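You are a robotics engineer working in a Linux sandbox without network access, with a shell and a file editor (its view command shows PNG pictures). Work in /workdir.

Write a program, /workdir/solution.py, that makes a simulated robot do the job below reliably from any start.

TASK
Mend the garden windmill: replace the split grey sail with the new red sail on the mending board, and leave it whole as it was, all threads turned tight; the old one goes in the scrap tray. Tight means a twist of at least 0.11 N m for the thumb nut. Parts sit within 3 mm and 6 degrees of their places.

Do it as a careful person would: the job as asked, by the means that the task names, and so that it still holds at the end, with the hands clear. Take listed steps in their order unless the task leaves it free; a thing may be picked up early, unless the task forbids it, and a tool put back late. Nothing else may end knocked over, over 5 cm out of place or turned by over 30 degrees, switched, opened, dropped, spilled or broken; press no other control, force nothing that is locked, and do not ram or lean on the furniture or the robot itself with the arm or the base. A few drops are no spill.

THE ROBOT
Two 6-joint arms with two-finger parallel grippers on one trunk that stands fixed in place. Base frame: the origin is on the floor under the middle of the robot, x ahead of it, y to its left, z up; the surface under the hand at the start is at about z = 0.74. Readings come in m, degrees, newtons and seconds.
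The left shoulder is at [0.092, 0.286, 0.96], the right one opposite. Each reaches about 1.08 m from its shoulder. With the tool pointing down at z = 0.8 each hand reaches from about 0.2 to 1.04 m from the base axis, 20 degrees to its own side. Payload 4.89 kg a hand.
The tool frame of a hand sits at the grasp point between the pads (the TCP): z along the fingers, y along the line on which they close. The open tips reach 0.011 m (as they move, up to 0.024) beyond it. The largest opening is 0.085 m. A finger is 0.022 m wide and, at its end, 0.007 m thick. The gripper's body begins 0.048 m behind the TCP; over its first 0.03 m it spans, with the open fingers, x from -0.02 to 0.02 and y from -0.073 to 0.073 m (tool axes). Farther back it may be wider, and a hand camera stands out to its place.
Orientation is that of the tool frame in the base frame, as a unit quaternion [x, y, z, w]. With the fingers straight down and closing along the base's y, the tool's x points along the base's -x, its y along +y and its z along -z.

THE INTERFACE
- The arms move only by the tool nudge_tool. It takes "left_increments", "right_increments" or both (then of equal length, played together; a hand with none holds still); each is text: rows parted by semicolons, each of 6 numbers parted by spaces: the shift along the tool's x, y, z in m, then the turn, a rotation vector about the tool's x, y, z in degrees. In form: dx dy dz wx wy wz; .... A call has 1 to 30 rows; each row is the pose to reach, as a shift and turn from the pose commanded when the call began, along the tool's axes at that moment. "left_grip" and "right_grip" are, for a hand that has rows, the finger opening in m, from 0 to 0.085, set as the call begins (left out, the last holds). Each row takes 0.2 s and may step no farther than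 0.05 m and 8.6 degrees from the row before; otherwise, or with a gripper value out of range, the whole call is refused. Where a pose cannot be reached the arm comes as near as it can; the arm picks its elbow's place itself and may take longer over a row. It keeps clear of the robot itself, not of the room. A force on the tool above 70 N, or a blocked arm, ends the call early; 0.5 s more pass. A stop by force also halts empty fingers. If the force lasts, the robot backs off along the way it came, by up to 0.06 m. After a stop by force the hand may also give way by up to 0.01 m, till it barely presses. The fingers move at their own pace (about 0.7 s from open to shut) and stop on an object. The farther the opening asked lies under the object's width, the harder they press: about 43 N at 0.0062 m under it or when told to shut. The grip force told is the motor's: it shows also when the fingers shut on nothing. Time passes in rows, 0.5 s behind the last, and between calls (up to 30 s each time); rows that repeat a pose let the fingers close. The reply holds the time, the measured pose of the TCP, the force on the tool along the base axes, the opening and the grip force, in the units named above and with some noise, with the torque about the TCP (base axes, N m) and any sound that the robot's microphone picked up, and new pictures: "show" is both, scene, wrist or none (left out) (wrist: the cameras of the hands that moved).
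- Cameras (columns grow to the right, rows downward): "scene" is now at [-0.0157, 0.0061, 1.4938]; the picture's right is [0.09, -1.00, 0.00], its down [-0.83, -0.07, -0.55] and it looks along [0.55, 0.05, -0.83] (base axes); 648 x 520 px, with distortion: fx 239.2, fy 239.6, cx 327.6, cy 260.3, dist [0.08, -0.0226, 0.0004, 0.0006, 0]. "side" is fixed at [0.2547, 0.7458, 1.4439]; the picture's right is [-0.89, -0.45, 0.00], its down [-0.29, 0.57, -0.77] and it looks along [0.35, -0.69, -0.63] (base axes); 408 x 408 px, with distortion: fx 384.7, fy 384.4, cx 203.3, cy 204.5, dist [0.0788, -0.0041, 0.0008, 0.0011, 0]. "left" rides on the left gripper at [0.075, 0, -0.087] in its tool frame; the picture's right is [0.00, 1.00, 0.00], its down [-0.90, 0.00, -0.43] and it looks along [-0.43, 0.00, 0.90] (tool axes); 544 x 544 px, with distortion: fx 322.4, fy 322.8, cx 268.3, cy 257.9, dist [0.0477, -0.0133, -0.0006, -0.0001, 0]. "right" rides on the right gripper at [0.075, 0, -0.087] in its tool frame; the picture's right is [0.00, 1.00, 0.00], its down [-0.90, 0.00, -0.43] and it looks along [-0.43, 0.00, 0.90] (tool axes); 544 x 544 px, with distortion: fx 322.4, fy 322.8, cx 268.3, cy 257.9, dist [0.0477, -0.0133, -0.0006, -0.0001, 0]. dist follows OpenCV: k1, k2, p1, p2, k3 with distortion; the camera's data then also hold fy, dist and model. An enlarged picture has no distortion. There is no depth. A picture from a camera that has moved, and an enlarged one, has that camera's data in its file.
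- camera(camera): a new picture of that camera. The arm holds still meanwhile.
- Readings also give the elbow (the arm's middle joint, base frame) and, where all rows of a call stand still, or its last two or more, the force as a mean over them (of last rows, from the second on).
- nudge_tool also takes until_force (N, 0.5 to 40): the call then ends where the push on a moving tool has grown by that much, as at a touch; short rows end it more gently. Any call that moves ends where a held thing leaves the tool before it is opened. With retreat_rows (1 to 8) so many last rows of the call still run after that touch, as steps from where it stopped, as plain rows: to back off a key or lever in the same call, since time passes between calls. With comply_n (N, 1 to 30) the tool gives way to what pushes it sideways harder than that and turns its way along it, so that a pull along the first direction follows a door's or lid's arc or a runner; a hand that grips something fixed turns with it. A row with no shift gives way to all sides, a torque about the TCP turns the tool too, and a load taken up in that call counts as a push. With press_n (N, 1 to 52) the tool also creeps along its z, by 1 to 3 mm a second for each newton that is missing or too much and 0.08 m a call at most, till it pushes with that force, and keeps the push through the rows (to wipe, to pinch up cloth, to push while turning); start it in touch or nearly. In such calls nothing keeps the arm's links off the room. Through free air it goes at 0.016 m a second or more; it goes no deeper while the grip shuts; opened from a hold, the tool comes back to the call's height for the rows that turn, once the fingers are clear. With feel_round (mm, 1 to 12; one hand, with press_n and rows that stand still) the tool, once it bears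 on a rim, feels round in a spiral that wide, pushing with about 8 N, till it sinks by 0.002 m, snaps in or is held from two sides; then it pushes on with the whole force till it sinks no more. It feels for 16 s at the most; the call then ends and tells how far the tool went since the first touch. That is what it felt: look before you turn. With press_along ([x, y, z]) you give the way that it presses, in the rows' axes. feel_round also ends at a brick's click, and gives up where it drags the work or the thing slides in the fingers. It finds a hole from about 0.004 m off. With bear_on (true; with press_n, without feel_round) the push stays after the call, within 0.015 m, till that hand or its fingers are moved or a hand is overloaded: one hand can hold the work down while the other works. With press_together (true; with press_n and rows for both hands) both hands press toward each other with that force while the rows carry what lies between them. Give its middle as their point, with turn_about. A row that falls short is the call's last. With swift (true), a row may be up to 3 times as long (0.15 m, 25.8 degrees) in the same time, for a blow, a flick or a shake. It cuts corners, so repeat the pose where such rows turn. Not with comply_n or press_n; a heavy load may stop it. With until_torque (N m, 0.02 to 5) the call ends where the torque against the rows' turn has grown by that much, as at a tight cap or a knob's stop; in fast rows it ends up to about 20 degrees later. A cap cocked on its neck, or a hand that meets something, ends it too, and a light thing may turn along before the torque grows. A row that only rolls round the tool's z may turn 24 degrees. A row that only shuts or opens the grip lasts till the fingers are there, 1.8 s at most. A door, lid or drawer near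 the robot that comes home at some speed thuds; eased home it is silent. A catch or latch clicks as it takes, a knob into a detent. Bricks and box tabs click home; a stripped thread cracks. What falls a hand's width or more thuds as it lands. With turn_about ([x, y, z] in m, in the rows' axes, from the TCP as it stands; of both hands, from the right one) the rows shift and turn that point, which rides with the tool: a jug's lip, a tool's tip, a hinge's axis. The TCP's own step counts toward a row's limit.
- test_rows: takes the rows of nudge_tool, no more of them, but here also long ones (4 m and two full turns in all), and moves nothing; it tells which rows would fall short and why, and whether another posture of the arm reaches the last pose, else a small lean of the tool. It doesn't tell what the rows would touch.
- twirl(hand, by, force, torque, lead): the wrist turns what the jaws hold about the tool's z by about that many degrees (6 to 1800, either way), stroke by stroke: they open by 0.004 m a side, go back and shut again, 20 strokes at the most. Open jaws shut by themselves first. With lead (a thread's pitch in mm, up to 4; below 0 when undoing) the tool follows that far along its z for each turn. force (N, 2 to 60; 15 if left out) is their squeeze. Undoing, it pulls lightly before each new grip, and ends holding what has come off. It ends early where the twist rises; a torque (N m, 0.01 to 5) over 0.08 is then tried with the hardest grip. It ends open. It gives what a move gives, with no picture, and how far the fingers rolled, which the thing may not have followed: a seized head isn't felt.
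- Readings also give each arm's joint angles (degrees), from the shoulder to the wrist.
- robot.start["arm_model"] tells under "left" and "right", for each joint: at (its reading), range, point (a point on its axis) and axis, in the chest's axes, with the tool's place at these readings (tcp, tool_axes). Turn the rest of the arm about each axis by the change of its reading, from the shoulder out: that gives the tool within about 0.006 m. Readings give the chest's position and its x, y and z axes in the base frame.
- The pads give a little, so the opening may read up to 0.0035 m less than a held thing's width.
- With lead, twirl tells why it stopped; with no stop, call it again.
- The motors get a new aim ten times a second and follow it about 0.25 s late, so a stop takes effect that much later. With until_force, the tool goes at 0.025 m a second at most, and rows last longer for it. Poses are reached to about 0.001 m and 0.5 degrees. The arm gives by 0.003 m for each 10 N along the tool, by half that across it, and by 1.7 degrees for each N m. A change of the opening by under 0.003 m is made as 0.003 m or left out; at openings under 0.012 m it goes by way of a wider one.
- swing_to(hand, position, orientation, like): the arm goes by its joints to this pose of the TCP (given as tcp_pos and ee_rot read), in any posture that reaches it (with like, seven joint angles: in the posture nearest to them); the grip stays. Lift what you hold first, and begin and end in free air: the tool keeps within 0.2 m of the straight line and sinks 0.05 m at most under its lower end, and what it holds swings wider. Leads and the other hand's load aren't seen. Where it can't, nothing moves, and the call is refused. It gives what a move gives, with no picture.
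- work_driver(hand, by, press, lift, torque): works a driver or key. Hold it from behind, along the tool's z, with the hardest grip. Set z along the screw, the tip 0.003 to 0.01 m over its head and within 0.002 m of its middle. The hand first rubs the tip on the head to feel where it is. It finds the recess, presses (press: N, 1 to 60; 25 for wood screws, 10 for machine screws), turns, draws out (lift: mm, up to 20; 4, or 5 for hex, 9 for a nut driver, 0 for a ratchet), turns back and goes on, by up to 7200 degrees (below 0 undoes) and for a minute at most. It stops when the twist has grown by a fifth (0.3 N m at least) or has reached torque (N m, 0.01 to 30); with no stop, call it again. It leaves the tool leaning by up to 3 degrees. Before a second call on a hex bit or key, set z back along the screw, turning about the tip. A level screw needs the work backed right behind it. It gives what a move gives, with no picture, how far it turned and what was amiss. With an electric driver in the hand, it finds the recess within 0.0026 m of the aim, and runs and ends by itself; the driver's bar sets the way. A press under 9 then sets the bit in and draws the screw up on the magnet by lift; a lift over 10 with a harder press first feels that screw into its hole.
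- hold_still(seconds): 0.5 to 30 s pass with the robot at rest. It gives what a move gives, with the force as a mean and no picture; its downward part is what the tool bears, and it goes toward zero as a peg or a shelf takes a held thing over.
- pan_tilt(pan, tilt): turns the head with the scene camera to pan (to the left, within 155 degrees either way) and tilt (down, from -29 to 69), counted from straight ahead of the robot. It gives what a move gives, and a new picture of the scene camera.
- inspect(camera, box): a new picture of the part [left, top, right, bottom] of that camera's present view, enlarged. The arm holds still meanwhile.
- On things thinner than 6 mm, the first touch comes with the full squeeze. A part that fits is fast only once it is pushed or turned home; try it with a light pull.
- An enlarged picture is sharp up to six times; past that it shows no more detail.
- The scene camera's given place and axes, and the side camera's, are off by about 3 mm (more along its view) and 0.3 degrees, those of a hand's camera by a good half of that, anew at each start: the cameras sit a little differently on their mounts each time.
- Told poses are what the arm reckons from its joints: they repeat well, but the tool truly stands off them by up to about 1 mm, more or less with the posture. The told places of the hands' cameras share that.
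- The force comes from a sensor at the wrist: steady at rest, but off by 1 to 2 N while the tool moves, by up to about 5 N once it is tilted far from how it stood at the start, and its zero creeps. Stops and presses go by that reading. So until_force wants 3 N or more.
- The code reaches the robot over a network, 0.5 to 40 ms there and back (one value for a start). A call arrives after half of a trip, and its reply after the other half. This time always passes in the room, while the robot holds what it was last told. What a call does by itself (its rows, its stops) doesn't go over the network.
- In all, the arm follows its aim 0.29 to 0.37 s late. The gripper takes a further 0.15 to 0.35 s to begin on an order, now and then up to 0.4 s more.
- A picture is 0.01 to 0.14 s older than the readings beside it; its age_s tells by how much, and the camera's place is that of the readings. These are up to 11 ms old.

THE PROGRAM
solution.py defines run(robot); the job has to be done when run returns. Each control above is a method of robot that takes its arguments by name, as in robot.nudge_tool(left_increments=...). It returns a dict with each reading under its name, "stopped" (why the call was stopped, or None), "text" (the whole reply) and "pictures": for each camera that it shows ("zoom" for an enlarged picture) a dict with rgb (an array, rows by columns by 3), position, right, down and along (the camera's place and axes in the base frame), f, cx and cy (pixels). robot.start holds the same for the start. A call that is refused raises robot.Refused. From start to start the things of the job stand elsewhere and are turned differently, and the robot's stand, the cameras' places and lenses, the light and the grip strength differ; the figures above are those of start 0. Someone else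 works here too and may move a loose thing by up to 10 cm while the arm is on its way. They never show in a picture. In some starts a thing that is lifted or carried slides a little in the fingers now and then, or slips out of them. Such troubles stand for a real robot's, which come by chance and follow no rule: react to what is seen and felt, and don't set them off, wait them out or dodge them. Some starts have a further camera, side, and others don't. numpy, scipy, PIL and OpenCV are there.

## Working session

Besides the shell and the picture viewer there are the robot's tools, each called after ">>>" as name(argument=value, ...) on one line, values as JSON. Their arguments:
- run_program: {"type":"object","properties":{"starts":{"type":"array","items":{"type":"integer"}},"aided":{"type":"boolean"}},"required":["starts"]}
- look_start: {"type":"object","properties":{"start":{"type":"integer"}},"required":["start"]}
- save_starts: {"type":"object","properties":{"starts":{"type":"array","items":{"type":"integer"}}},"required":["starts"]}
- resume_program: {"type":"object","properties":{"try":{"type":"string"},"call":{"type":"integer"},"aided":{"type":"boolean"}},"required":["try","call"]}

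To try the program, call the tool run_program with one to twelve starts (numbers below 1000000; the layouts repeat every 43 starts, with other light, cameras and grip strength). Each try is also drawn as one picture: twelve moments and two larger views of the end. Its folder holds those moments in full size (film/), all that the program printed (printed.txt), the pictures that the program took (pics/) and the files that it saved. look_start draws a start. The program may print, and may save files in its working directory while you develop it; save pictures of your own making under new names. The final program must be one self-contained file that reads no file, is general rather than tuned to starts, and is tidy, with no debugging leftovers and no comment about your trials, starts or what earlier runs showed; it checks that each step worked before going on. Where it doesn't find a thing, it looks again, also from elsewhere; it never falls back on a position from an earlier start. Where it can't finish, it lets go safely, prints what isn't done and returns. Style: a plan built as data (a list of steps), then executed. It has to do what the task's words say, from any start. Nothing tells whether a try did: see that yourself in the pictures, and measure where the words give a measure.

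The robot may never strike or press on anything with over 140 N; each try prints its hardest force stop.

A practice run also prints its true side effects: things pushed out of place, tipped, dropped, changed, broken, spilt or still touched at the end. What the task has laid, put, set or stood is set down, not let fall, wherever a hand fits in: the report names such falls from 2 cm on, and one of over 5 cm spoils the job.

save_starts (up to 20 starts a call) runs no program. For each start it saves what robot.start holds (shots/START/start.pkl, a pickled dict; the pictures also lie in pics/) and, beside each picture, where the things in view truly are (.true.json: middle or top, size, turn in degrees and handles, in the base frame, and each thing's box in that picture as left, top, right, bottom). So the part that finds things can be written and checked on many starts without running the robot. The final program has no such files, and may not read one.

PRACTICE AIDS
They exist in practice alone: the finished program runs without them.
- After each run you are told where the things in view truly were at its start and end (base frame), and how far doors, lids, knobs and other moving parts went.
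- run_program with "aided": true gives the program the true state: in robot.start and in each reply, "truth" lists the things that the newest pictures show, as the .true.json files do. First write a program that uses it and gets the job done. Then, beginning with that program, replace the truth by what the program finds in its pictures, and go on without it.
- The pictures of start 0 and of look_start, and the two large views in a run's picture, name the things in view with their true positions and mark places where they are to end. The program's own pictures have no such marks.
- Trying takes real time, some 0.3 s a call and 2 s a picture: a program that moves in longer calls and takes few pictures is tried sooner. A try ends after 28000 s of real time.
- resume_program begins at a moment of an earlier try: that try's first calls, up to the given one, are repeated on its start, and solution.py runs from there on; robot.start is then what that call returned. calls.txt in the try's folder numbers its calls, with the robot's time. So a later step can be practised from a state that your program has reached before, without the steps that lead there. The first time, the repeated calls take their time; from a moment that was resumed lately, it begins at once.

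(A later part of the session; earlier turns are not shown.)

View /workdir/pics/m.png

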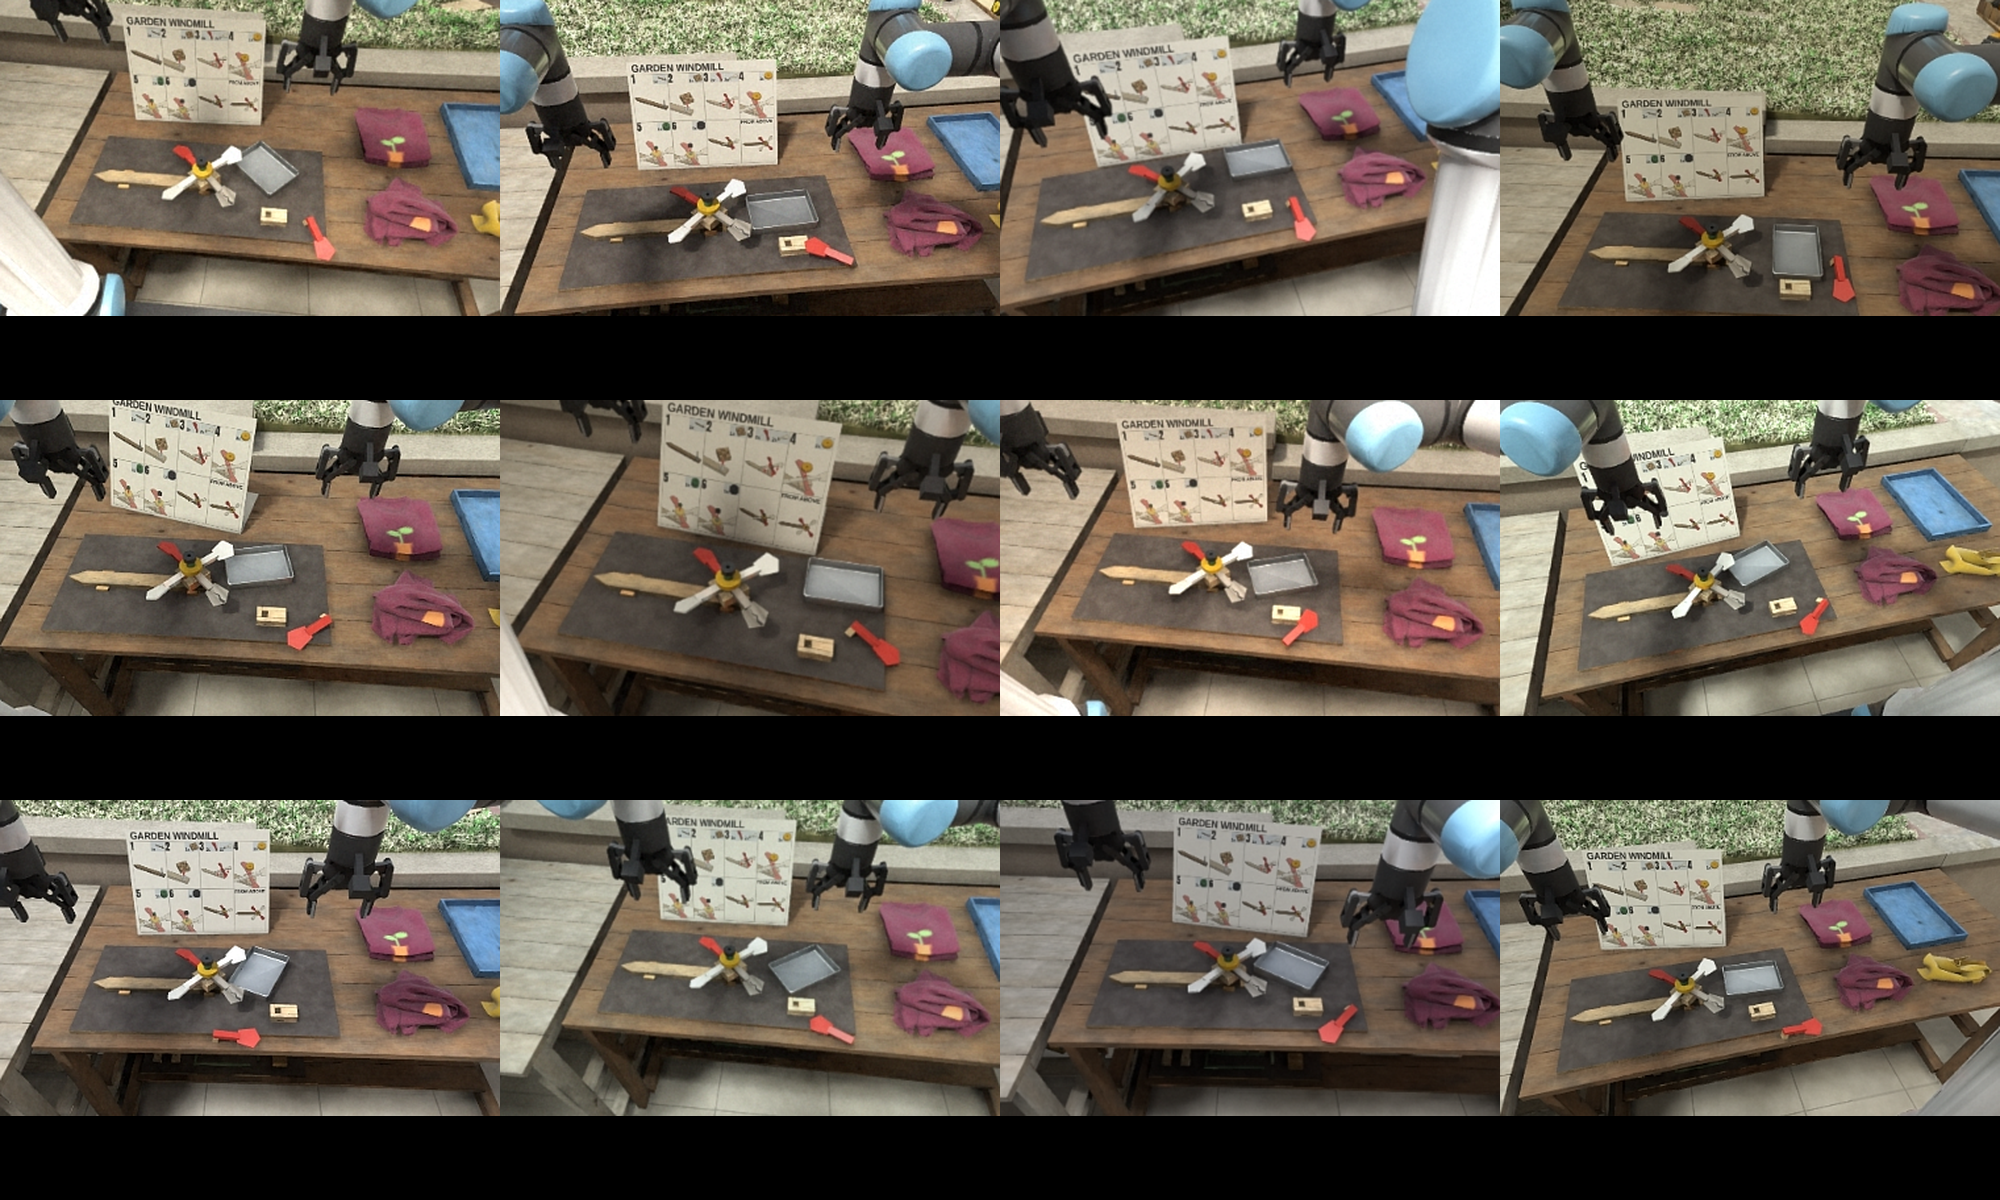

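```bash
cd /workdir; cat > summ2.py <<'E'
import json,pickle,glob,os
import numpy as np
for s in sorted(int(x) for x in os.listdir('shots')):
    d=pickle.load(open(f'shots/{s}/start.pkl','rb'))
    T={}
    for f in glob.glob(f'shots/{s}/pics/*.true.json'):
        for t in json.load(open(f))['things']:
            k=(t['name'],tuple(t.get('centre',t.get('top',[]))))
            if k not in T: T[k]=t
    g=lambda n:[t for t in T.values() if t['name']==n]
    hub=g('windmill hub')[0]; h=np.array(hub['centre']);h[2]=0
    red=[t for t in g('red sail') if t['centre'][2]<0.8]
    r=red[0] if red else None
    tr=g('scrap tray')[0]; gs=g('split grey sail')[0]
    lf=g('windmill leaflet')
    print(s,'side' in d['pictures'],'hub',hub['centre'],hub['yaw'],'grey',gs['yaw'],'| red',r and (np.round(r['centre']-h,3),r['yaw'],r['tilt']),'| tray',np.round(tr['centre']-h,3)[:2],tr['yaw'],'| leaf',lf and (np.round(lf[0]['centre']-h,3)[:2],lf[0]['yaw']), set(k[0] for k in T)-{'windmill hub','red sail','white sail','scrap tray','scrap tray inside','split grey sail','thumb nut','windmill leaflet','windmill stake','yellow face disc','green spacer bead','mending board','purple t-shirt','folded purple t-shirt'})
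E
python3 summ2.py
```

```text
0 True hub [0.51, 0.17, 0.8] -45.0 grey -135.0 | red (array([-0.14 , -0.316,  0.756]), -151.0, 21) | tray [ 0.072 -0.166] -134.0 | leaf (array([0.363, 0.073]), -88.0) set()
1 True hub [0.66, 0.02, 0.8] -45.0 grey -135.0 | red (array([-0.123, -0.273,  0.772]), 56.0, 23) | tray [ 0.023 -0.185] 93.0 | leaf [] set()
2 True hub [0.66, 0.02, 0.8] -45.0 grey -135.0 | red (array([-0.137, -0.296,  0.756]), -175.0, 22) | tray [ 0.09  -0.245] -90.0 | leaf [] set()
3 True hub [0.66, 0.12, 0.8] -45.0 grey -135.0 | red (array([-0.054, -0.308,  0.761]), -177.0, 20) | tray [ 0.027 -0.208] -1.0 | leaf (array([0.345, 0.097]), -84.0) set()
4 True hub [0.56, 0.17, 0.8] -45.0 grey -135.0 | red (array([-0.122, -0.287,  0.76 ]), 124.0, 43) | tray [ 0.065 -0.16 ] 102.0 | leaf [] set()
5 True hub [0.56, 0.17, 0.8] -45.0 grey -135.0 | red (array([-0.055, -0.317,  0.758]), -120.0, 32) | tray [ 0.09  -0.245] -90.0 | leaf (array([0.301, 0.029]), -94.0) set()
6 True hub [0.61, 0.17, 0.8] -45.0 grey -135.0 | red (array([-0.126, -0.235,  0.762]), -39.0, 17) | tray [ 0.039 -0.18 ] -72.0 | leaf [] set()
7 True hub [0.56, -0.03, 0.8] -45.0 grey -135.0 | red (array([-0.135, -0.273,  0.761]), 129.0, 58) | tray [ 0.081 -0.165] -69.0 | leaf (array([0.31, 0.07]), -83.0) set()
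8 True hub [0.66, 0.12, 0.8] -45.0 grey -135.0 | red (array([-0.161, -0.081,  0.752]), -90.0, 8) | tray [ 0.052 -0.136] -23.0 | leaf [] set()
9 True hub [0.61, 0.12, 0.8] -45.0 grey -135.0 | red (array([-0.15 , -0.277,  0.755]), 60.0, 28) | tray [ 0.039 -0.205] 125.0 | leaf [] set()
10 True hub [0.71, 0.07, 0.8] -45.0 grey -135.0 | red (array([-0.138, -0.268,  0.758]), 134.0, 33) | tray [ 0.05  -0.165] -121.0 | leaf [] set()
11 True hub [0.61, 0.02, 0.8] -45.0 grey -135.0 | red (array([-0.166, -0.296,  0.751]), -86.0, 10) | tray [ 0.035 -0.2  ] -93.0 | leaf (array([0.358, 0.038]), -100.0) set()
12 True hub [0.51, 0.07, 0.8] -45.0 grey -135.0 | red (array([-0.114, -0.273,  0.761]), -56.0, 20) | tray [ 0.064 -0.185] -6.0 | leaf (array([0.306, 0.005]), -84.0) set()
13 True hub [0.61, 0.02, 0.8] -45.0 grey -135.0 | red (array([-0.085, -0.34 ,  0.763]), -110.0, 90) | tray [ 0.09  -0.245] -90.0 | leaf [] set()
14 True hub [0.61, 0.02, 0.8] -45.0 grey -135.0 | red (array([-0.137, -0.309,  0.758]), -107.0, 32) | tray [ 0.049 -0.212] -96.0 | leaf [] set()
15 True hub [0.61, 0.12, 0.8] -45.0 grey -135.0 | red (array([-0.164, -0.112,  0.752]), -84.0, 7) | tray [ 0.047 -0.209] 100.0 | leaf [] set()
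16 True hub [0.51, 0.17, 0.8] -45.0 grey -135.0 | red (array([-0.09 , -0.236,  0.776]), -90.0, 0) | tray [ 0.09  -0.245] -90.0 | leaf (array([0.309, 0.036]), -95.0) set()
17 True hub [0.56, 0.17, 0.8] -45.0 grey -135.0 | red (array([-0.09 , -0.236,  0.776]), -90.0, 0) | tray [ 0.043 -0.172] -13.0 | leaf (array([0.334, 0.112]), -87.0) set()
18 True hub [0.56, 0.07, 0.8] -45.0 grey -135.0 | red (array([-0.091, -0.296,  0.762]), -162.0, 34) | tray [ 0.055 -0.157] 94.0 | leaf (array([ 0.296, -0.021]), -88.0) set()
19 True hub [0.61, 0.02, 0.8] -45.0 grey -135.0 | red (array([-0.08 , -0.312,  0.759]), -47.0, 18) | tray [ 0.09  -0.245] -90.0 | leaf [] set()
20 True hub [0.56, 0.07, 0.8] -45.0 grey -135.0 | red (array([-0.036, -0.292,  0.762]), 45.0, 34) | tray [ 0.064 -0.14 ] -2.0 | leaf [] set()
21 True hub [0.56, 0.02, 0.8] -45.0 grey -135.0 | red (array([-0.088, -0.255,  0.762]), -3.0, 28) | tray [ 0.093 -0.145] -68.0 | leaf [] set()
22 True hub [0.61, -0.03, 0.8] -45.0 grey -135.0 | red (array([-0.104, -0.325,  0.757]), -33.0, 16) | tray [ 0.041 -0.142] -2.0 | leaf [] set()
23 True hub [0.71, 0.17, 0.8] -45.0 grey -135.0 | red (array([-0.084, -0.323,  0.757]), -110.0, 27) | tray [ 0.04  -0.144] 31.0 | leaf [] set()
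24 True hub [0.71, 0.02, 0.8] -45.0 grey -135.0 | red (array([-0.063, -0.31 ,  0.762]), -30.0, 34) | tray [ 0.09  -0.245] -90.0 | leaf [] set()
25 True hub [0.56, -0.03, 0.8] -45.0 grey -135.0 | red (array([-0.097, -0.3  ,  0.756]), 78.0, 18) | tray [ 0.063 -0.157] 8.0 | leaf (array([0.357, 0.034]), -94.0) set()
26 True hub [0.56, 0.07, 0.8] -45.0 grey -135.0 | red (array([-0.073, -0.257,  0.767]), 58.0, 14) | tray [ 0.09  -0.245] -90.0 | leaf (array([0.297, 0.008]), -92.0) set()
27 True hub [0.71, 0.12, 0.8] -45.0 grey -135.0 | red (array([-0.09 , -0.236,  0.776]), -90.0, 0) | tray [ 0.051 -0.198] -103.0 | leaf [] set()
28 True hub [0.61, 0.02, 0.8] -45.0 grey -135.0 | red (array([-0.133, -0.31 ,  0.756]), -155.0, 22) | tray [ 0.047 -0.212] 175.0 | leaf [] set()
29 True hub [0.66, 0.02, 0.8] -45.0 grey -135.0 | red (array([-0.129, -0.3  ,  0.756]), 36.0, 18) | tray [ 0.043 -0.159] -80.0 | leaf [] set()
30 True hub [0.71, 0.02, 0.8] -45.0 grey -135.0 | red (array([-0.115, -0.309,  0.759]), -63.0, 22) | tray [ 0.064 -0.185] 67.0 | leaf [] set()
31 True hub [0.71, 0.12, 0.8] -45.0 grey -135.0 | red (array([-0.11 , -0.326,  0.756]), -43.0, 19) | tray [ 0.062 -0.181] 6.0 | leaf [] set()
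32 True hub [0.66, 0.02, 0.8] -45.0 grey -135.0 | red (array([-0.161, -0.223,  0.756]), -107.0, 20) | tray [ 0.035 -0.187] 17.0 | leaf [] set()
33 True hub [0.66, 0.07, 0.8] -45.0 grey -135.0 | red (array([-0.165, -0.239,  0.755]), -76.0, 28) | tray [ 0.019 -0.247] -67.0 | leaf [] set()
34 True hub [0.56, 0.02, 0.8] -45.0 grey -135.0 | red (array([-0.135, -0.279,  0.756]), -55.0, 18) | tray [ 0.025 -0.208] -78.0 | leaf [] set()
35 True hub [0.56, 0.17, 0.8] -45.0 grey -135.0 | red (array([-0.056, -0.323,  0.757]), -42.0, 18) | tray [ 0.075 -0.165] 2.0 | leaf (array([0.302, 0.099]), -91.0) set()
36 True hub [0.61, -0.03, 0.8] -45.0 grey -135.0 | red (array([-0.102, -0.25 ,  0.76 ]), -172.0, 26) | tray [ 0.09  -0.245] -90.0 | leaf [] set()
37 True hub [0.71, 0.07, 0.8] -45.0 grey -135.0 | red (array([-0.149, -0.2  ,  0.763]), 107.0, 90) | tray [ 0.076 -0.136] -163.0 | leaf [] set()
38 True hub [0.56, 0.07, 0.8] -45.0 grey -135.0 | red (array([-0.109, -0.229,  0.776]), -55.0, 10) | tray [ 0.09  -0.245] -90.0 | leaf (array([0.313, 0.127]), -97.0) set()
39 True hub [0.61, 0.02, 0.8] -45.0 grey -135.0 | red (array([-0.122, -0.12 ,  0.765]), -163.0, 170) | tray [ 0.09  -0.245] -90.0 | leaf (array([0.323, 0.038]), -100.0) set()
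40 True hub [0.71, -0.03, 0.8] -45.0 grey -135.0 | red (array([-0.068, -0.202,  0.776]), 6.0, 0) | tray [ 0.09  -0.245] -90.0 | leaf [] set()
41 True hub [0.56, 0.12, 0.8] -45.0 grey -135.0 | red (array([-0.073, -0.272,  0.762]), -30.0, 34) | tray [ 0.09  -0.245] -90.0 | leaf (array([0.323, 0.045]), -92.0) set()
42 True hub [0.61, -0.03, 0.8] -45.0 grey -135.0 | red (array([-0.134, -0.229,  0.761]), 124.0, 58) | tray [ 0.09  -0.245] -90.0 | leaf [] set()
43 True hub [0.51, 0.17, 0.8] -45.0 grey -135.0 | red (array([-0.14 , -0.316,  0.756]), -151.0, 21) | tray [ 0.072 -0.166] -134.0 | leaf [] set()
44 True hub [0.66, 0.02, 0.8] -45.0 grey -135.0 | red (array([-0.123, -0.273,  0.772]), 56.0, 23) | tray [ 0.023 -0.185] 93.0 | leaf [] set()
45 True hub [0.66, 0.02, 0.8] -45.0 grey -135.0 | red (array([-0.137, -0.296,  0.756]), -175.0, 22) | tray [ 0.09  -0.245] -90.0 | leaf [] set()
86 True hub [0.51, 0.17, 0.8] -45.0 grey -135.0 | red (array([-0.14 , -0.316,  0.756]), -151.0, 21) | tray [ 0.072 -0.166] -134.0 | leaf (array([0.363, 0.073]), -88.0) set()
```

```bash
cd /workdir; python3 -c "
from PIL import Image
import json,numpy as np,pickle
W=Image.new('RGB',(8*250,6*250))
for i in range(43):
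    th=json.load(open(f'shots/{i}/pics/000_scene.true.json'))['things']
    r=[t for t in th if t['name']=='red sail' and t['centre'][2]<0.8]
    if not r or 'box' not in r[0]: continue
    b=r[0]['box'];cx=(b[0]+b[2])/2;cy=(b[1]+b[3])/2
    im=Image.open(f'shots/{i}/pics/000_scene.png').crop((int(cx-35),int(cy-35),int(cx+35),int(cy+35))).resize((250,250),Image.BICUBIC)
    from PIL import ImageDraw
    ImageDraw.Draw(im).text((2,2),f'{i} y{r[0][\"yaw\"]} t{r[0][\"tilt\"]} z{r[0][\"centre\"][2]}',fill='yellow')
    W.paste(im,((i%8)*250,(i//8)*250))
W.save('pics/m.png')"
```

```text
(no output)
```

View /workdir/pics/m.png

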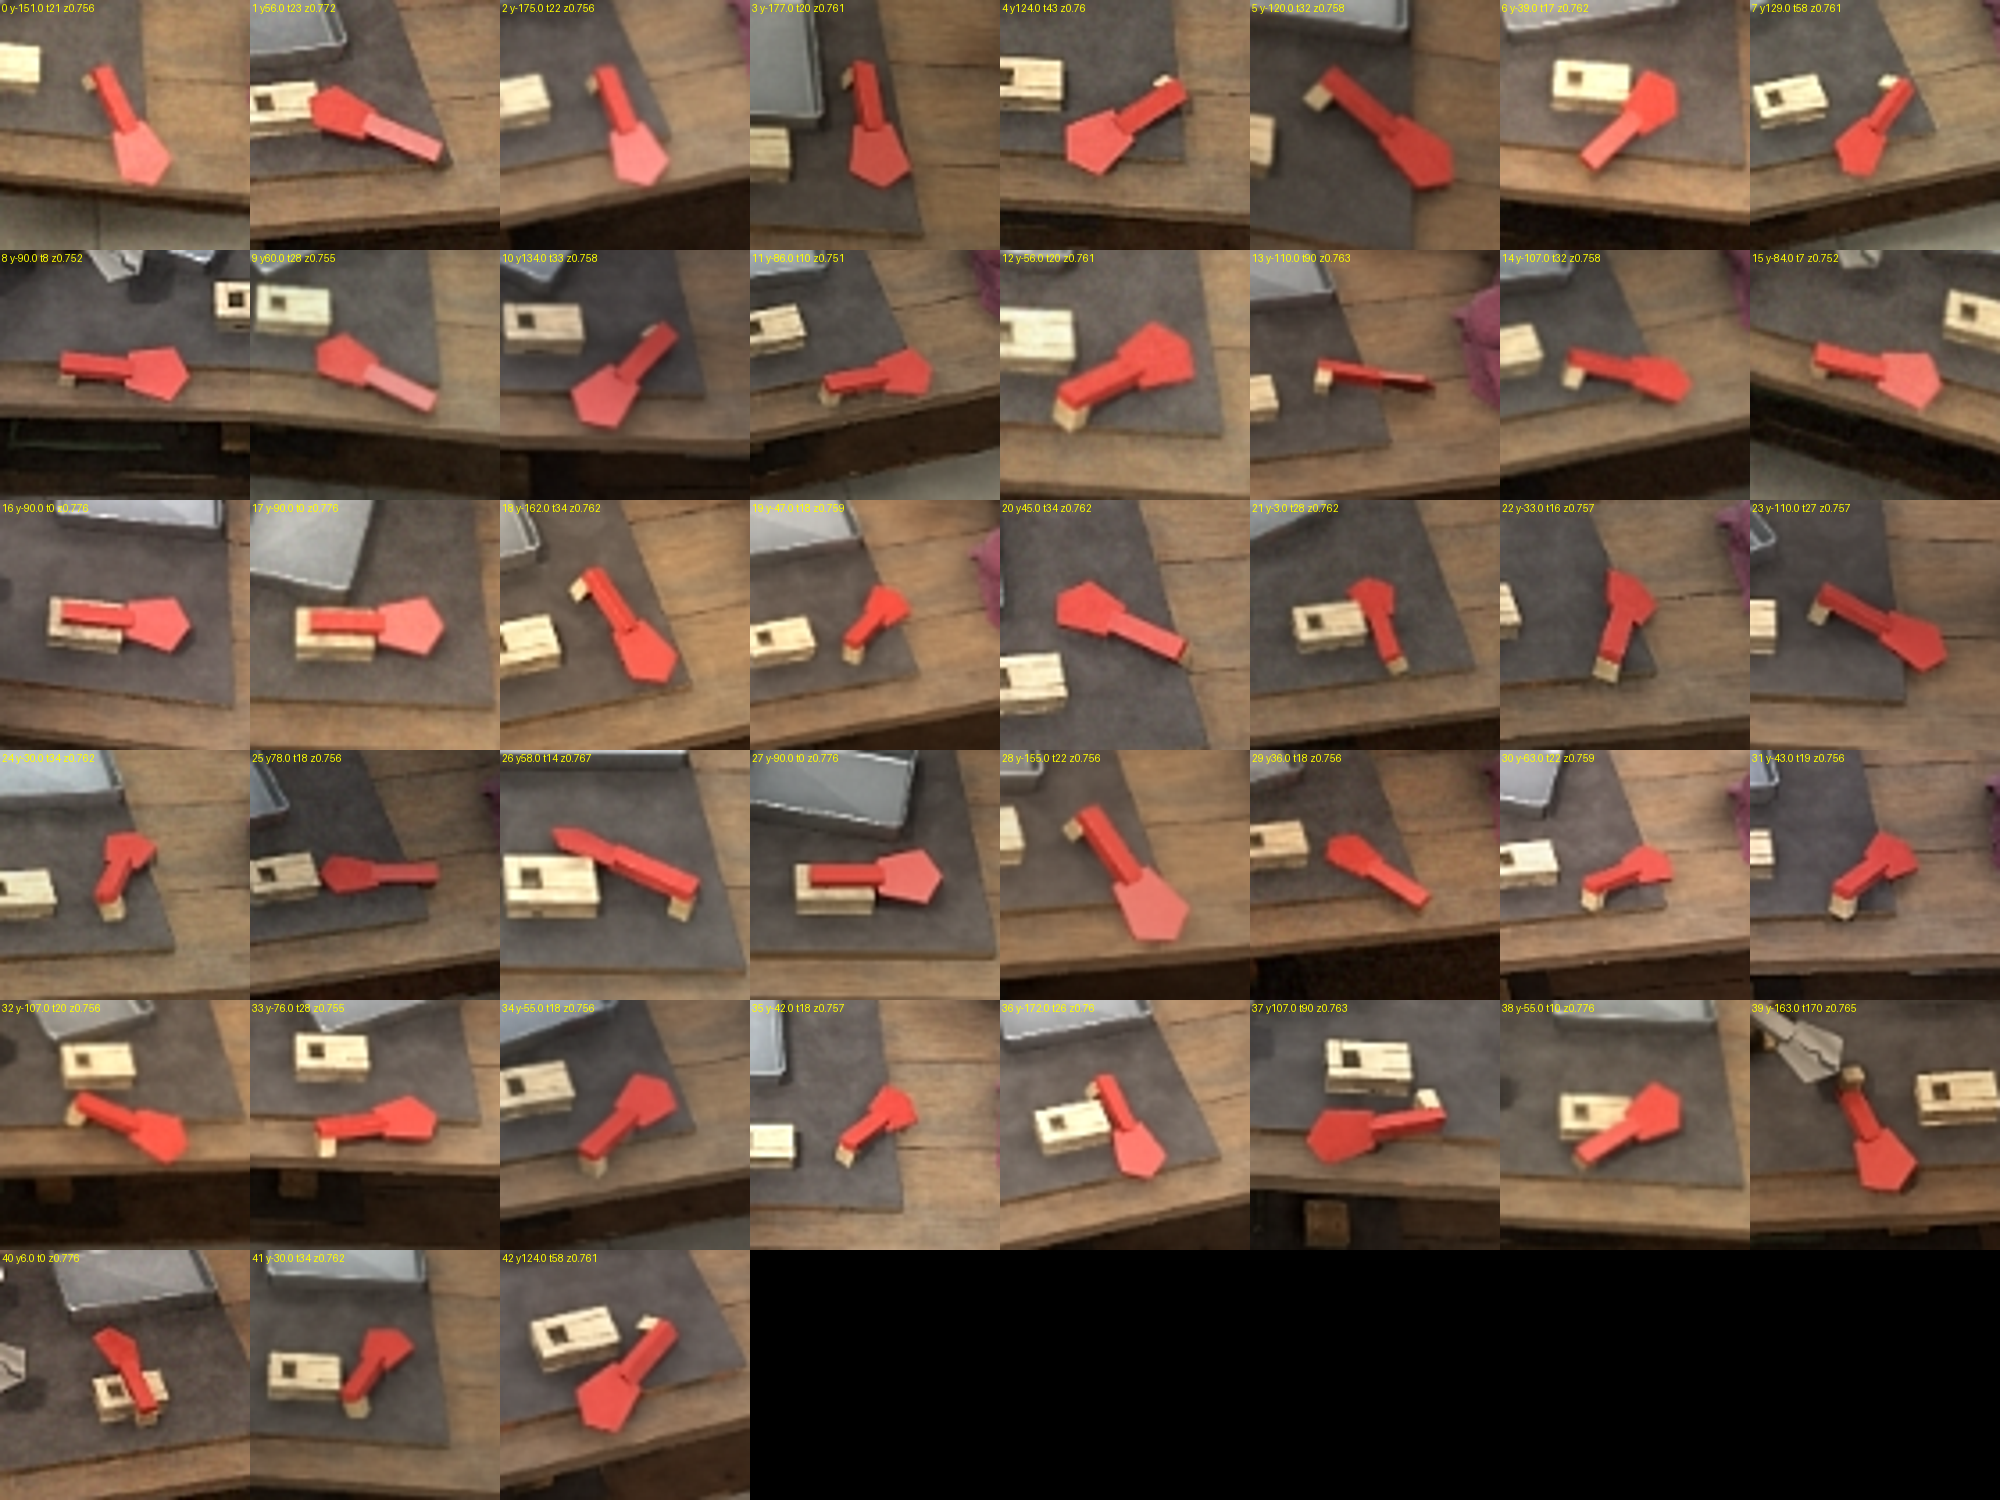

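```bash
cd /workdir; mkdir -p dev; cat > dev/base.py <<'E'
import math, pickle, time
import numpy as np, cv2
from scipy.spatial.transform import Rotation as Rot

def unit(v):
    v=np.asarray(v,float); return v/np.linalg.norm(v)
def down(yaw, pitch=0.0):
    """yaw: direction (deg) in which camera looks; pitch tilts the fingers toward that direction"""
    R0=np.array([[-1,0,0],[0,1,0],[0,0,-1.]])
    return Rot.from_euler('z',yaw,degrees=True).as_matrix()@Rot.from_euler('y',-pitch,degrees=True).as_matrix()@R0
class Arm:
    def __init__(s,robot,hand):
        s.robot=robot; s.hand=hand; s.take(robot.start); s.sync()
    def take(s,r):
        s.r=r; h=s.hand
        s.p=np.array(r[h+'_tcp_pos'],float); s.R=Rot.from_quat(r[h+'_ee_rot']).as_matrix()
        s.f=np.array(r[h+'_ft_force']); s.m=np.array(r[h+'_moment']); s.gap=r[h+'_finger_gap']
        return r
    def sync(s): s.cp=s.p.copy(); s.cR=s.R.copy()
    def rows(s,poses):
        out=[]
        for p,R in poses:
            d=s.cR.T@(p-s.cp); w=Rot.from_matrix(s.cR.T@R).as_rotvec(degrees=True)
            out.append(' '.join('%.5f'%x for x in d)+' '+' '.join('%.3f'%x for x in w))
        return '; '.join(out)
    def move(s,p=None,R=None,grip=None,step=0.04,astep=8,hold=0,**kw):
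        p=s.cp if p is None else np.array(p,float); R=s.cR if R is None else R
        w=Rot.from_matrix(s.cR.T@R).as_rotvec()
        n=max(1,math.ceil(np.linalg.norm(p-s.cp)/step),math.ceil(np.degrees(np.linalg.norm(w))/astep))
        poses=[(s.cp+(p-s.cp)*k/n,s.cR@Rot.from_rotvec(w*k/n).as_matrix()) for k in range(1,n+1)]+[(p,R)]*hold
        while poses:
            part,poses=poses[:20],poses[20:]
            a={s.hand+'_increments':s.rows(part)}
            if grip is not None: a[s.hand+'_grip']=float(grip)
            r=s.take(s.robot.nudge_tool(**a,**kw))
            if r['stopped']:
                s.sync(); print('stopped',r['stopped']); break
            s.cp,s.cR=part[-1]
        return r
    def cam_pose(s,target,dist,R):
        along=R@unit([-0.43,0,0.903]); c=np.array(target)-along*dist
        return c-R@np.array([0.075,0,-0.087])
def project(pic,P):
    P=np.atleast_2d(P)-pic['position']
    x=P@pic['right'];y=P@pic['down'];z=P@pic['along']
    x=x/z;y=y/z
    if 'dist' in pic and pic['dist'] is not None:
        k1,k2,p1,p2,k3=pic['dist'];r2=x*x+y*y;k=1+k1*r2+k2*r2*r2+k3*r2**3
        x,y=x*k+2*p1*x*y+p2*(r2+2*x*x),y*k+p1*(r2+2*y*y)+2*p2*x*y
    return np.stack([pic['f']*x+pic['cx'],pic.get('fy',pic['f'])*y+pic['cy']],1)
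def truth(r,name):
    T=r['truth']
    if isinstance(T,dict): T=T.get('things',T)
    return [t for t in T if t['name']==name]
E
cat > dev/e1.py <<'E'
def run(robot):
    print(type(robot.start['truth']), str(robot.start['truth'])[:500])
    L=Arm(robot,'left');A=Arm(robot,'right')
    hub=np.array(truth(robot.start,'windmill hub')[0]['centre'])
    red=np.array([t for t in truth(robot.start,'red sail') if t['centre'][2]<0.8][0]['centre'])
    log=[]
    r=robot.inspect(camera='scene',box=[228,110,348,210]); print(r['text']); print({k:v for k,v in r['pictures']['zoom'].items() if k!='rgb'}, r['pictures']['zoom']['rgb'].shape)
    L.move([0.45,0.55,1.1])
    def look(t,d,R,size):
        r=A.move(A.cam_pose(t,d,R),R,hold=2)
        print('err',A.p-A.cp,A.r['right_joint angles'])
        r=robot.camera(camera='right'); log.append((r['pictures']['right'],r.get('truth')))
        u=project(r['pictures']['right'],t)[0]; h=size/d*322/2
        r=robot.inspect(camera='right',box=[int(u[0]-h),int(u[1]-h),int(u[0]+h),int(u[1]+h)]); log.append((r['pictures']['zoom'],r.get('truth')))
    h=hub+[0,0,0.03]
    look(h,0.28,down(0,-25.5),0.28)
    look(h,0.22,down(0,0),0.12)
    look(h,0.22,down(45,25),0.12)
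    look(h,0.22,down(90,35),0.12)
    look(h+[-0.05,-0.05,-0.02],0.22,down(135,10),0.14)
    look(h+[-0.05,-0.05,-0.02],0.22,down(45,10),0.14)
    look(red,0.2,down(0,-25.5),0.14)
    look(red,0.2,down(60,10),0.14)
    look(red,0.2,down(120,25),0.14)
    look(red,0.2,down(-60,10),0.14)
    look(hub+[-0.09,-0.2,-0.03],0.2,down(0,0),0.1)
    pickle.dump(log,open('log.pkl','wb'))
E
cat dev/base.py dev/e1.py > solution.py
```

```text
(no output)
```

>>> run_program(starts=[0], aided=true)

```text
start 0: the program ran to its end; ended at 34 s after 36 calls; force stops 0; side effects: none; picture: runs/004_start0/film.png
truly, at the start (base frame, m): windmill hub middle [0.51, 0.17, 0.8], turned -45.0 degrees; white sail middle [0.56, 0.119, 0.81], turned -45.0 degrees; red sail middle [0.56, 0.22, 0.81], turned 45.0 degrees; white sail middle [0.46, 0.22, 0.81], turned 135.0 degrees; red sail middle [0.37, -0.146, 0.756], turned -151.0 degrees; yellow face disc middle [0.51, 0.17, 0.831], turned -90.0 degrees; green spacer bead middle [0.51, 0.17, 0.844], turned -90.0 degrees; thumb nut middle [0.51, 0.17, 0.86], turned -90.0 degrees; split grey sail middle [0.46, 0.119, 0.81], turned -135.0 degrees; scrap tray inside top [0.582, 0.004, 0.756], turned -134.0 degrees; scrap tray middle [0.582, 0.004, 0.766], turned -134.0 degrees; windmill stake middle [0.51, 0.315, 0.806], turned -90.0 degrees; windmill leaflet middle [0.873, 0.243, 0.873], turned -88.0 degrees; mending board middle [0.52, 0.17, 0.758], turned -90.0 degrees; purple t-shirt middle [0.465, -0.376, 0.766], its own corners (two of the hem, then the upper outer ends) [[0.377, -0.329, 0.742], [0.493, -0.447, 0.742], [0.512, -0.425, 0.756], [0.443, -0.302, 0.741]], the middle of its top edge [0.572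, -0.441, 0.748], 20% lying open
truly, at the end (base frame, m): windmill hub middle [0.51, 0.17, 0.8], turned -45.0 degrees; white sail middle [0.56, 0.119, 0.81], turned -45.0 degrees; red sail middle [0.56, 0.22, 0.81], turned 45.0 degrees; white sail middle [0.46, 0.22, 0.81], turned 135.0 degrees; red sail middle [0.37, -0.146, 0.756], turned -151.0 degrees; yellow face disc middle [0.51, 0.17, 0.831], turned -90.0 degrees; green spacer bead middle [0.51, 0.17, 0.844], turned -90.0 degrees; thumb nut middle [0.51, 0.17, 0.86], turned -90.0 degrees; split grey sail middle [0.46, 0.119, 0.81], turned -135.0 degrees; scrap tray inside top [0.582, 0.004, 0.756], turned -134.0 degrees; scrap tray middle [0.582, 0.004, 0.766], turned -134.0 degrees; mending board middle [0.52, 0.17, 0.758], turned -90.0 degrees; windmill stake middle [0.51, 0.315, 0.806], turned -90.0 degrees; purple t-shirt middle [0.465, -0.376, 0.766], its own corners (two of the hem, then the upper outer ends) [[0.377, -0.329, 0.742], [0.493, -0.447, 0.742], [0.512, -0.425, 0.756], [0.443, -0.302, 0.741]], the middle of its top edge [0.572, -0.441, 0.748], 20% lying open
<class 'list'> [{'name': 'windmill hub', 'centre': [0.51, 0.17, 0.8], 'size': [0.064, 0.064, 0.024], 'yaw': -45.0, 'tilt': 0, 'foot_top_z': [0.788, 0.812]}, {'name': 'white sail', 'centre': [0.56, 0.119, 0.81], 'size': [0.118, 0.048, 0.036], 'yaw': -45.0, 'tilt': 3, 'foot_top_z': [0.79, 0.831]}, {'name': 'red sail', 'centre': [0.56, 0.22, 0.81], 'size': [0.118, 0.048, 0.036], 'yaw': 45.0, 'tilt': 3, 'foot_top_z': [0.79, 0.831]}, {'name': 'white sail', 'centre': [0.46, 0.22, 0.81], 'size': [0.118, 0.048, 0.036]
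5.38 times; it has an f, cx and cy of its own
{'position': array([-0.0157,  0.006 ,  1.4938]), 'right': array([ 0.0854, -0.9963,  0.    ]), 'down': array([-0.8307, -0.0712, -0.5522]), 'along': array([ 0.5502,  0.0472, -0.8337]), 'f': 1285.7, 'cx': 533.1, 'cy': 785.7, 'age_s': 0.051} (520, 648, 3)
err [-6.18560712e-04  1.00000000e-04 -2.86690702e-04] [36.1, 52.2, 0.0, 32.9, 64.0, 75.6, 33.4]
err [-0.00031461 -0.0006     -0.00022931] [43.3, 35.3, 0.0, 73.1, 108.4, 90.0, 43.4]
err [-0.00018969  0.00021031  0.00010663] [41.6, 23.4, 0.0, 106.1, 154.3, 88.7, -3.2]
err [-0.0002     -0.00032865  0.00029234] [26.3, 25.4, 0.0, 107.0, 149.6, 59.2, -59.0]
err [-3.45281960e-04  4.52819595e-05  3.67552851e-04] [35.0, 28.3, 0.0, 88.4, 114.8, 80.2, -100.1]
err [-3.54718040e-04 -5.47180405e-05  1.67552851e-04] [41.6, 21.1, 0.0, 102.8, 134.0, 89.5, -3.5]
err [-0.00026738 -0.0003      0.00041329] [16.7, 16.5, 0.0, 115.4, 107.5, 82.7, 15.1]
err [0.00013421 0.00034195 0.00015729] [15.5, -1.8, 0.0, 144.7, 150.2, 83.2, -44.0]
err [0.00024869 0.00027053 0.00043806] [1.3, 6.1, 0.0, 134.8, 128.2, 68.3, -121.2]
err [ 0.00013421 -0.00024195  0.00045729] [32.5, 7.3, 0.0, 131.7, 138.6, 100.1, 92.6]
err [ 8.67160785e-05 -4.00000000e-04  1.27896235e-04] [33.3, 15.8, 0.0, 116.4, 132.0, 90.0, 33.2]
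```

```bash
cd /workdir; ls runs/004_start0 runs/004_start0/*/; cat runs/004_start0/calls.txt | cut -c1-200 | head; cat runs/004_start0/printed.txt | head -5; cat > dev/mont.py <<'E'
import sys
from PIL import Image, ImageDraw
def mont(files,out='pics/m.png',cols=3,size=None):
    ims=[Image.open(f).convert('RGB') for f in files]
    if size: ims=[i.resize((size,int(size*i.height/i.width)),Image.LANCZOS) for i in ims]
    w=max(i.width for i in ims);h=max(i.height for i in ims)
    W=Image.new('RGB',(w*min(cols,len(ims)),h*((len(ims)+cols-1)//cols)))
    for k,(i,f) in enumerate(zip(ims,files)):
        ImageDraw.Draw(i).text((2,2),'/'.join(f.split('/')[-3:]),fill='yellow')
        W.paste(i,((k%cols)*w,(k//cols)*h))
    W.save(out)
if __name__=='__main__':
    mont(sys.argv[3:],cols=int(sys.argv[1]),size=int(sys.argv[2]))
E
python3 dev/mont.py 3 0 runs/004_start0/pics/*zoom*.png
```

```text
runs/004_start0:
calls.txt
film
film.png
log.pkl
pics
printed.txt
solution.py

runs/004_start0/film/:
00_0s.png
01_6s.png
02_6s.png
03_13s.png
04_13s.png
05_20s.png
06_20s.png
07_25s.png
08_25s.png
09_32s.png
10_32s.png
11_34s.png

runs/004_start0/pics/:
000_left.json
000_left.png
000_right.json
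000_right.png
000_scene.json
000_scene.png
000_side.json
000_side.png
001_zoom.json
001_zoom.png
004_right.json
004_right.png
005_zoom.json
005_zoom.png
008_right.json
008_right.png
009_zoom.json
009_zoom.png
011_right.json
011_right.png
012_zoom.json
012_zoom.png
014_right.json
014_right.png
015_zoom.json
015_zoom.png
018_right.json
018_right.png
019_zoom.json
019_zoom.png
021_right.json
021_right.png
022_zoom.json
022_zoom.png
025_right.json
025_right.png
026_zoom.json
026_zoom.png
028_right.json
028_right.png
029_zoom.json
029_zoom.png
032_right.json
032_right.png
033_zoom.json
033_zoom.png
037_right.json
037_right.png
038_zoom.json
038_zoom.png
040_right.json
040_right.png
041_zoom.json
041_zoom.png
1 0.1 s inspect
2 1.9 s nudge_tool
3 4.3 s nudge_tool
4 4.3 s camera
5 4.4 s inspect
6 6.2 s nudge_tool
7 6.2 s camera
8 6.2 s inspect
9 8.7 s nudge_tool
10 8.7 s camera
<class 'list'> [{'name': 'windmill hub', 'centre': [0.51, 0.17, 0.8], 'size': [0.064, 0.064, 0.024], 'yaw': -45.0, 'tilt': 0, 'foot_top_z': [0.788, 0.812]}, {'name': 'white sail', 'centre': [0.56, 0.119, 0.81], 'size': [0.118, 0.048, 0.036], 'yaw': -45.0, 'tilt': 3, 'foot_top_z': [0.79, 0.831]}, {'name': 'red sail', 'centre': [0.56, 0.22, 0.81], 'size': [0.118, 0.048, 0.036], 'yaw': 45.0, 'tilt': 3, 'foot_top_z': [0.79, 0.831]}, {'name': 'white sail', 'centre': [0.46, 0.22, 0.81], 'size': [0.118, 0.048, 0.036]
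5.38 times; it has an f, cx and cy of its own
{'position': array([-0.0157,  0.006 ,  1.4938]), 'right': array([ 0.0854, -0.9963,  0.    ]), 'down': array([-0.8307, -0.0712, -0.5522]), 'along': array([ 0.5502,  0.0472, -0.8337]), 'f': 1285.7, 'cx': 533.1, 'cy': 785.7, 'age_s': 0.051} (520, 648, 3)
err [-6.18560712e-04  1.00000000e-04 -2.86690702e-04] [36.1, 52.2, 0.0, 32.9, 64.0, 75.6, 33.4]
err [-0.00031461 -0.0006     -0.00022931] [43.3, 35.3, 0.0, 73.1, 108.4, 90.0, 43.4]
```

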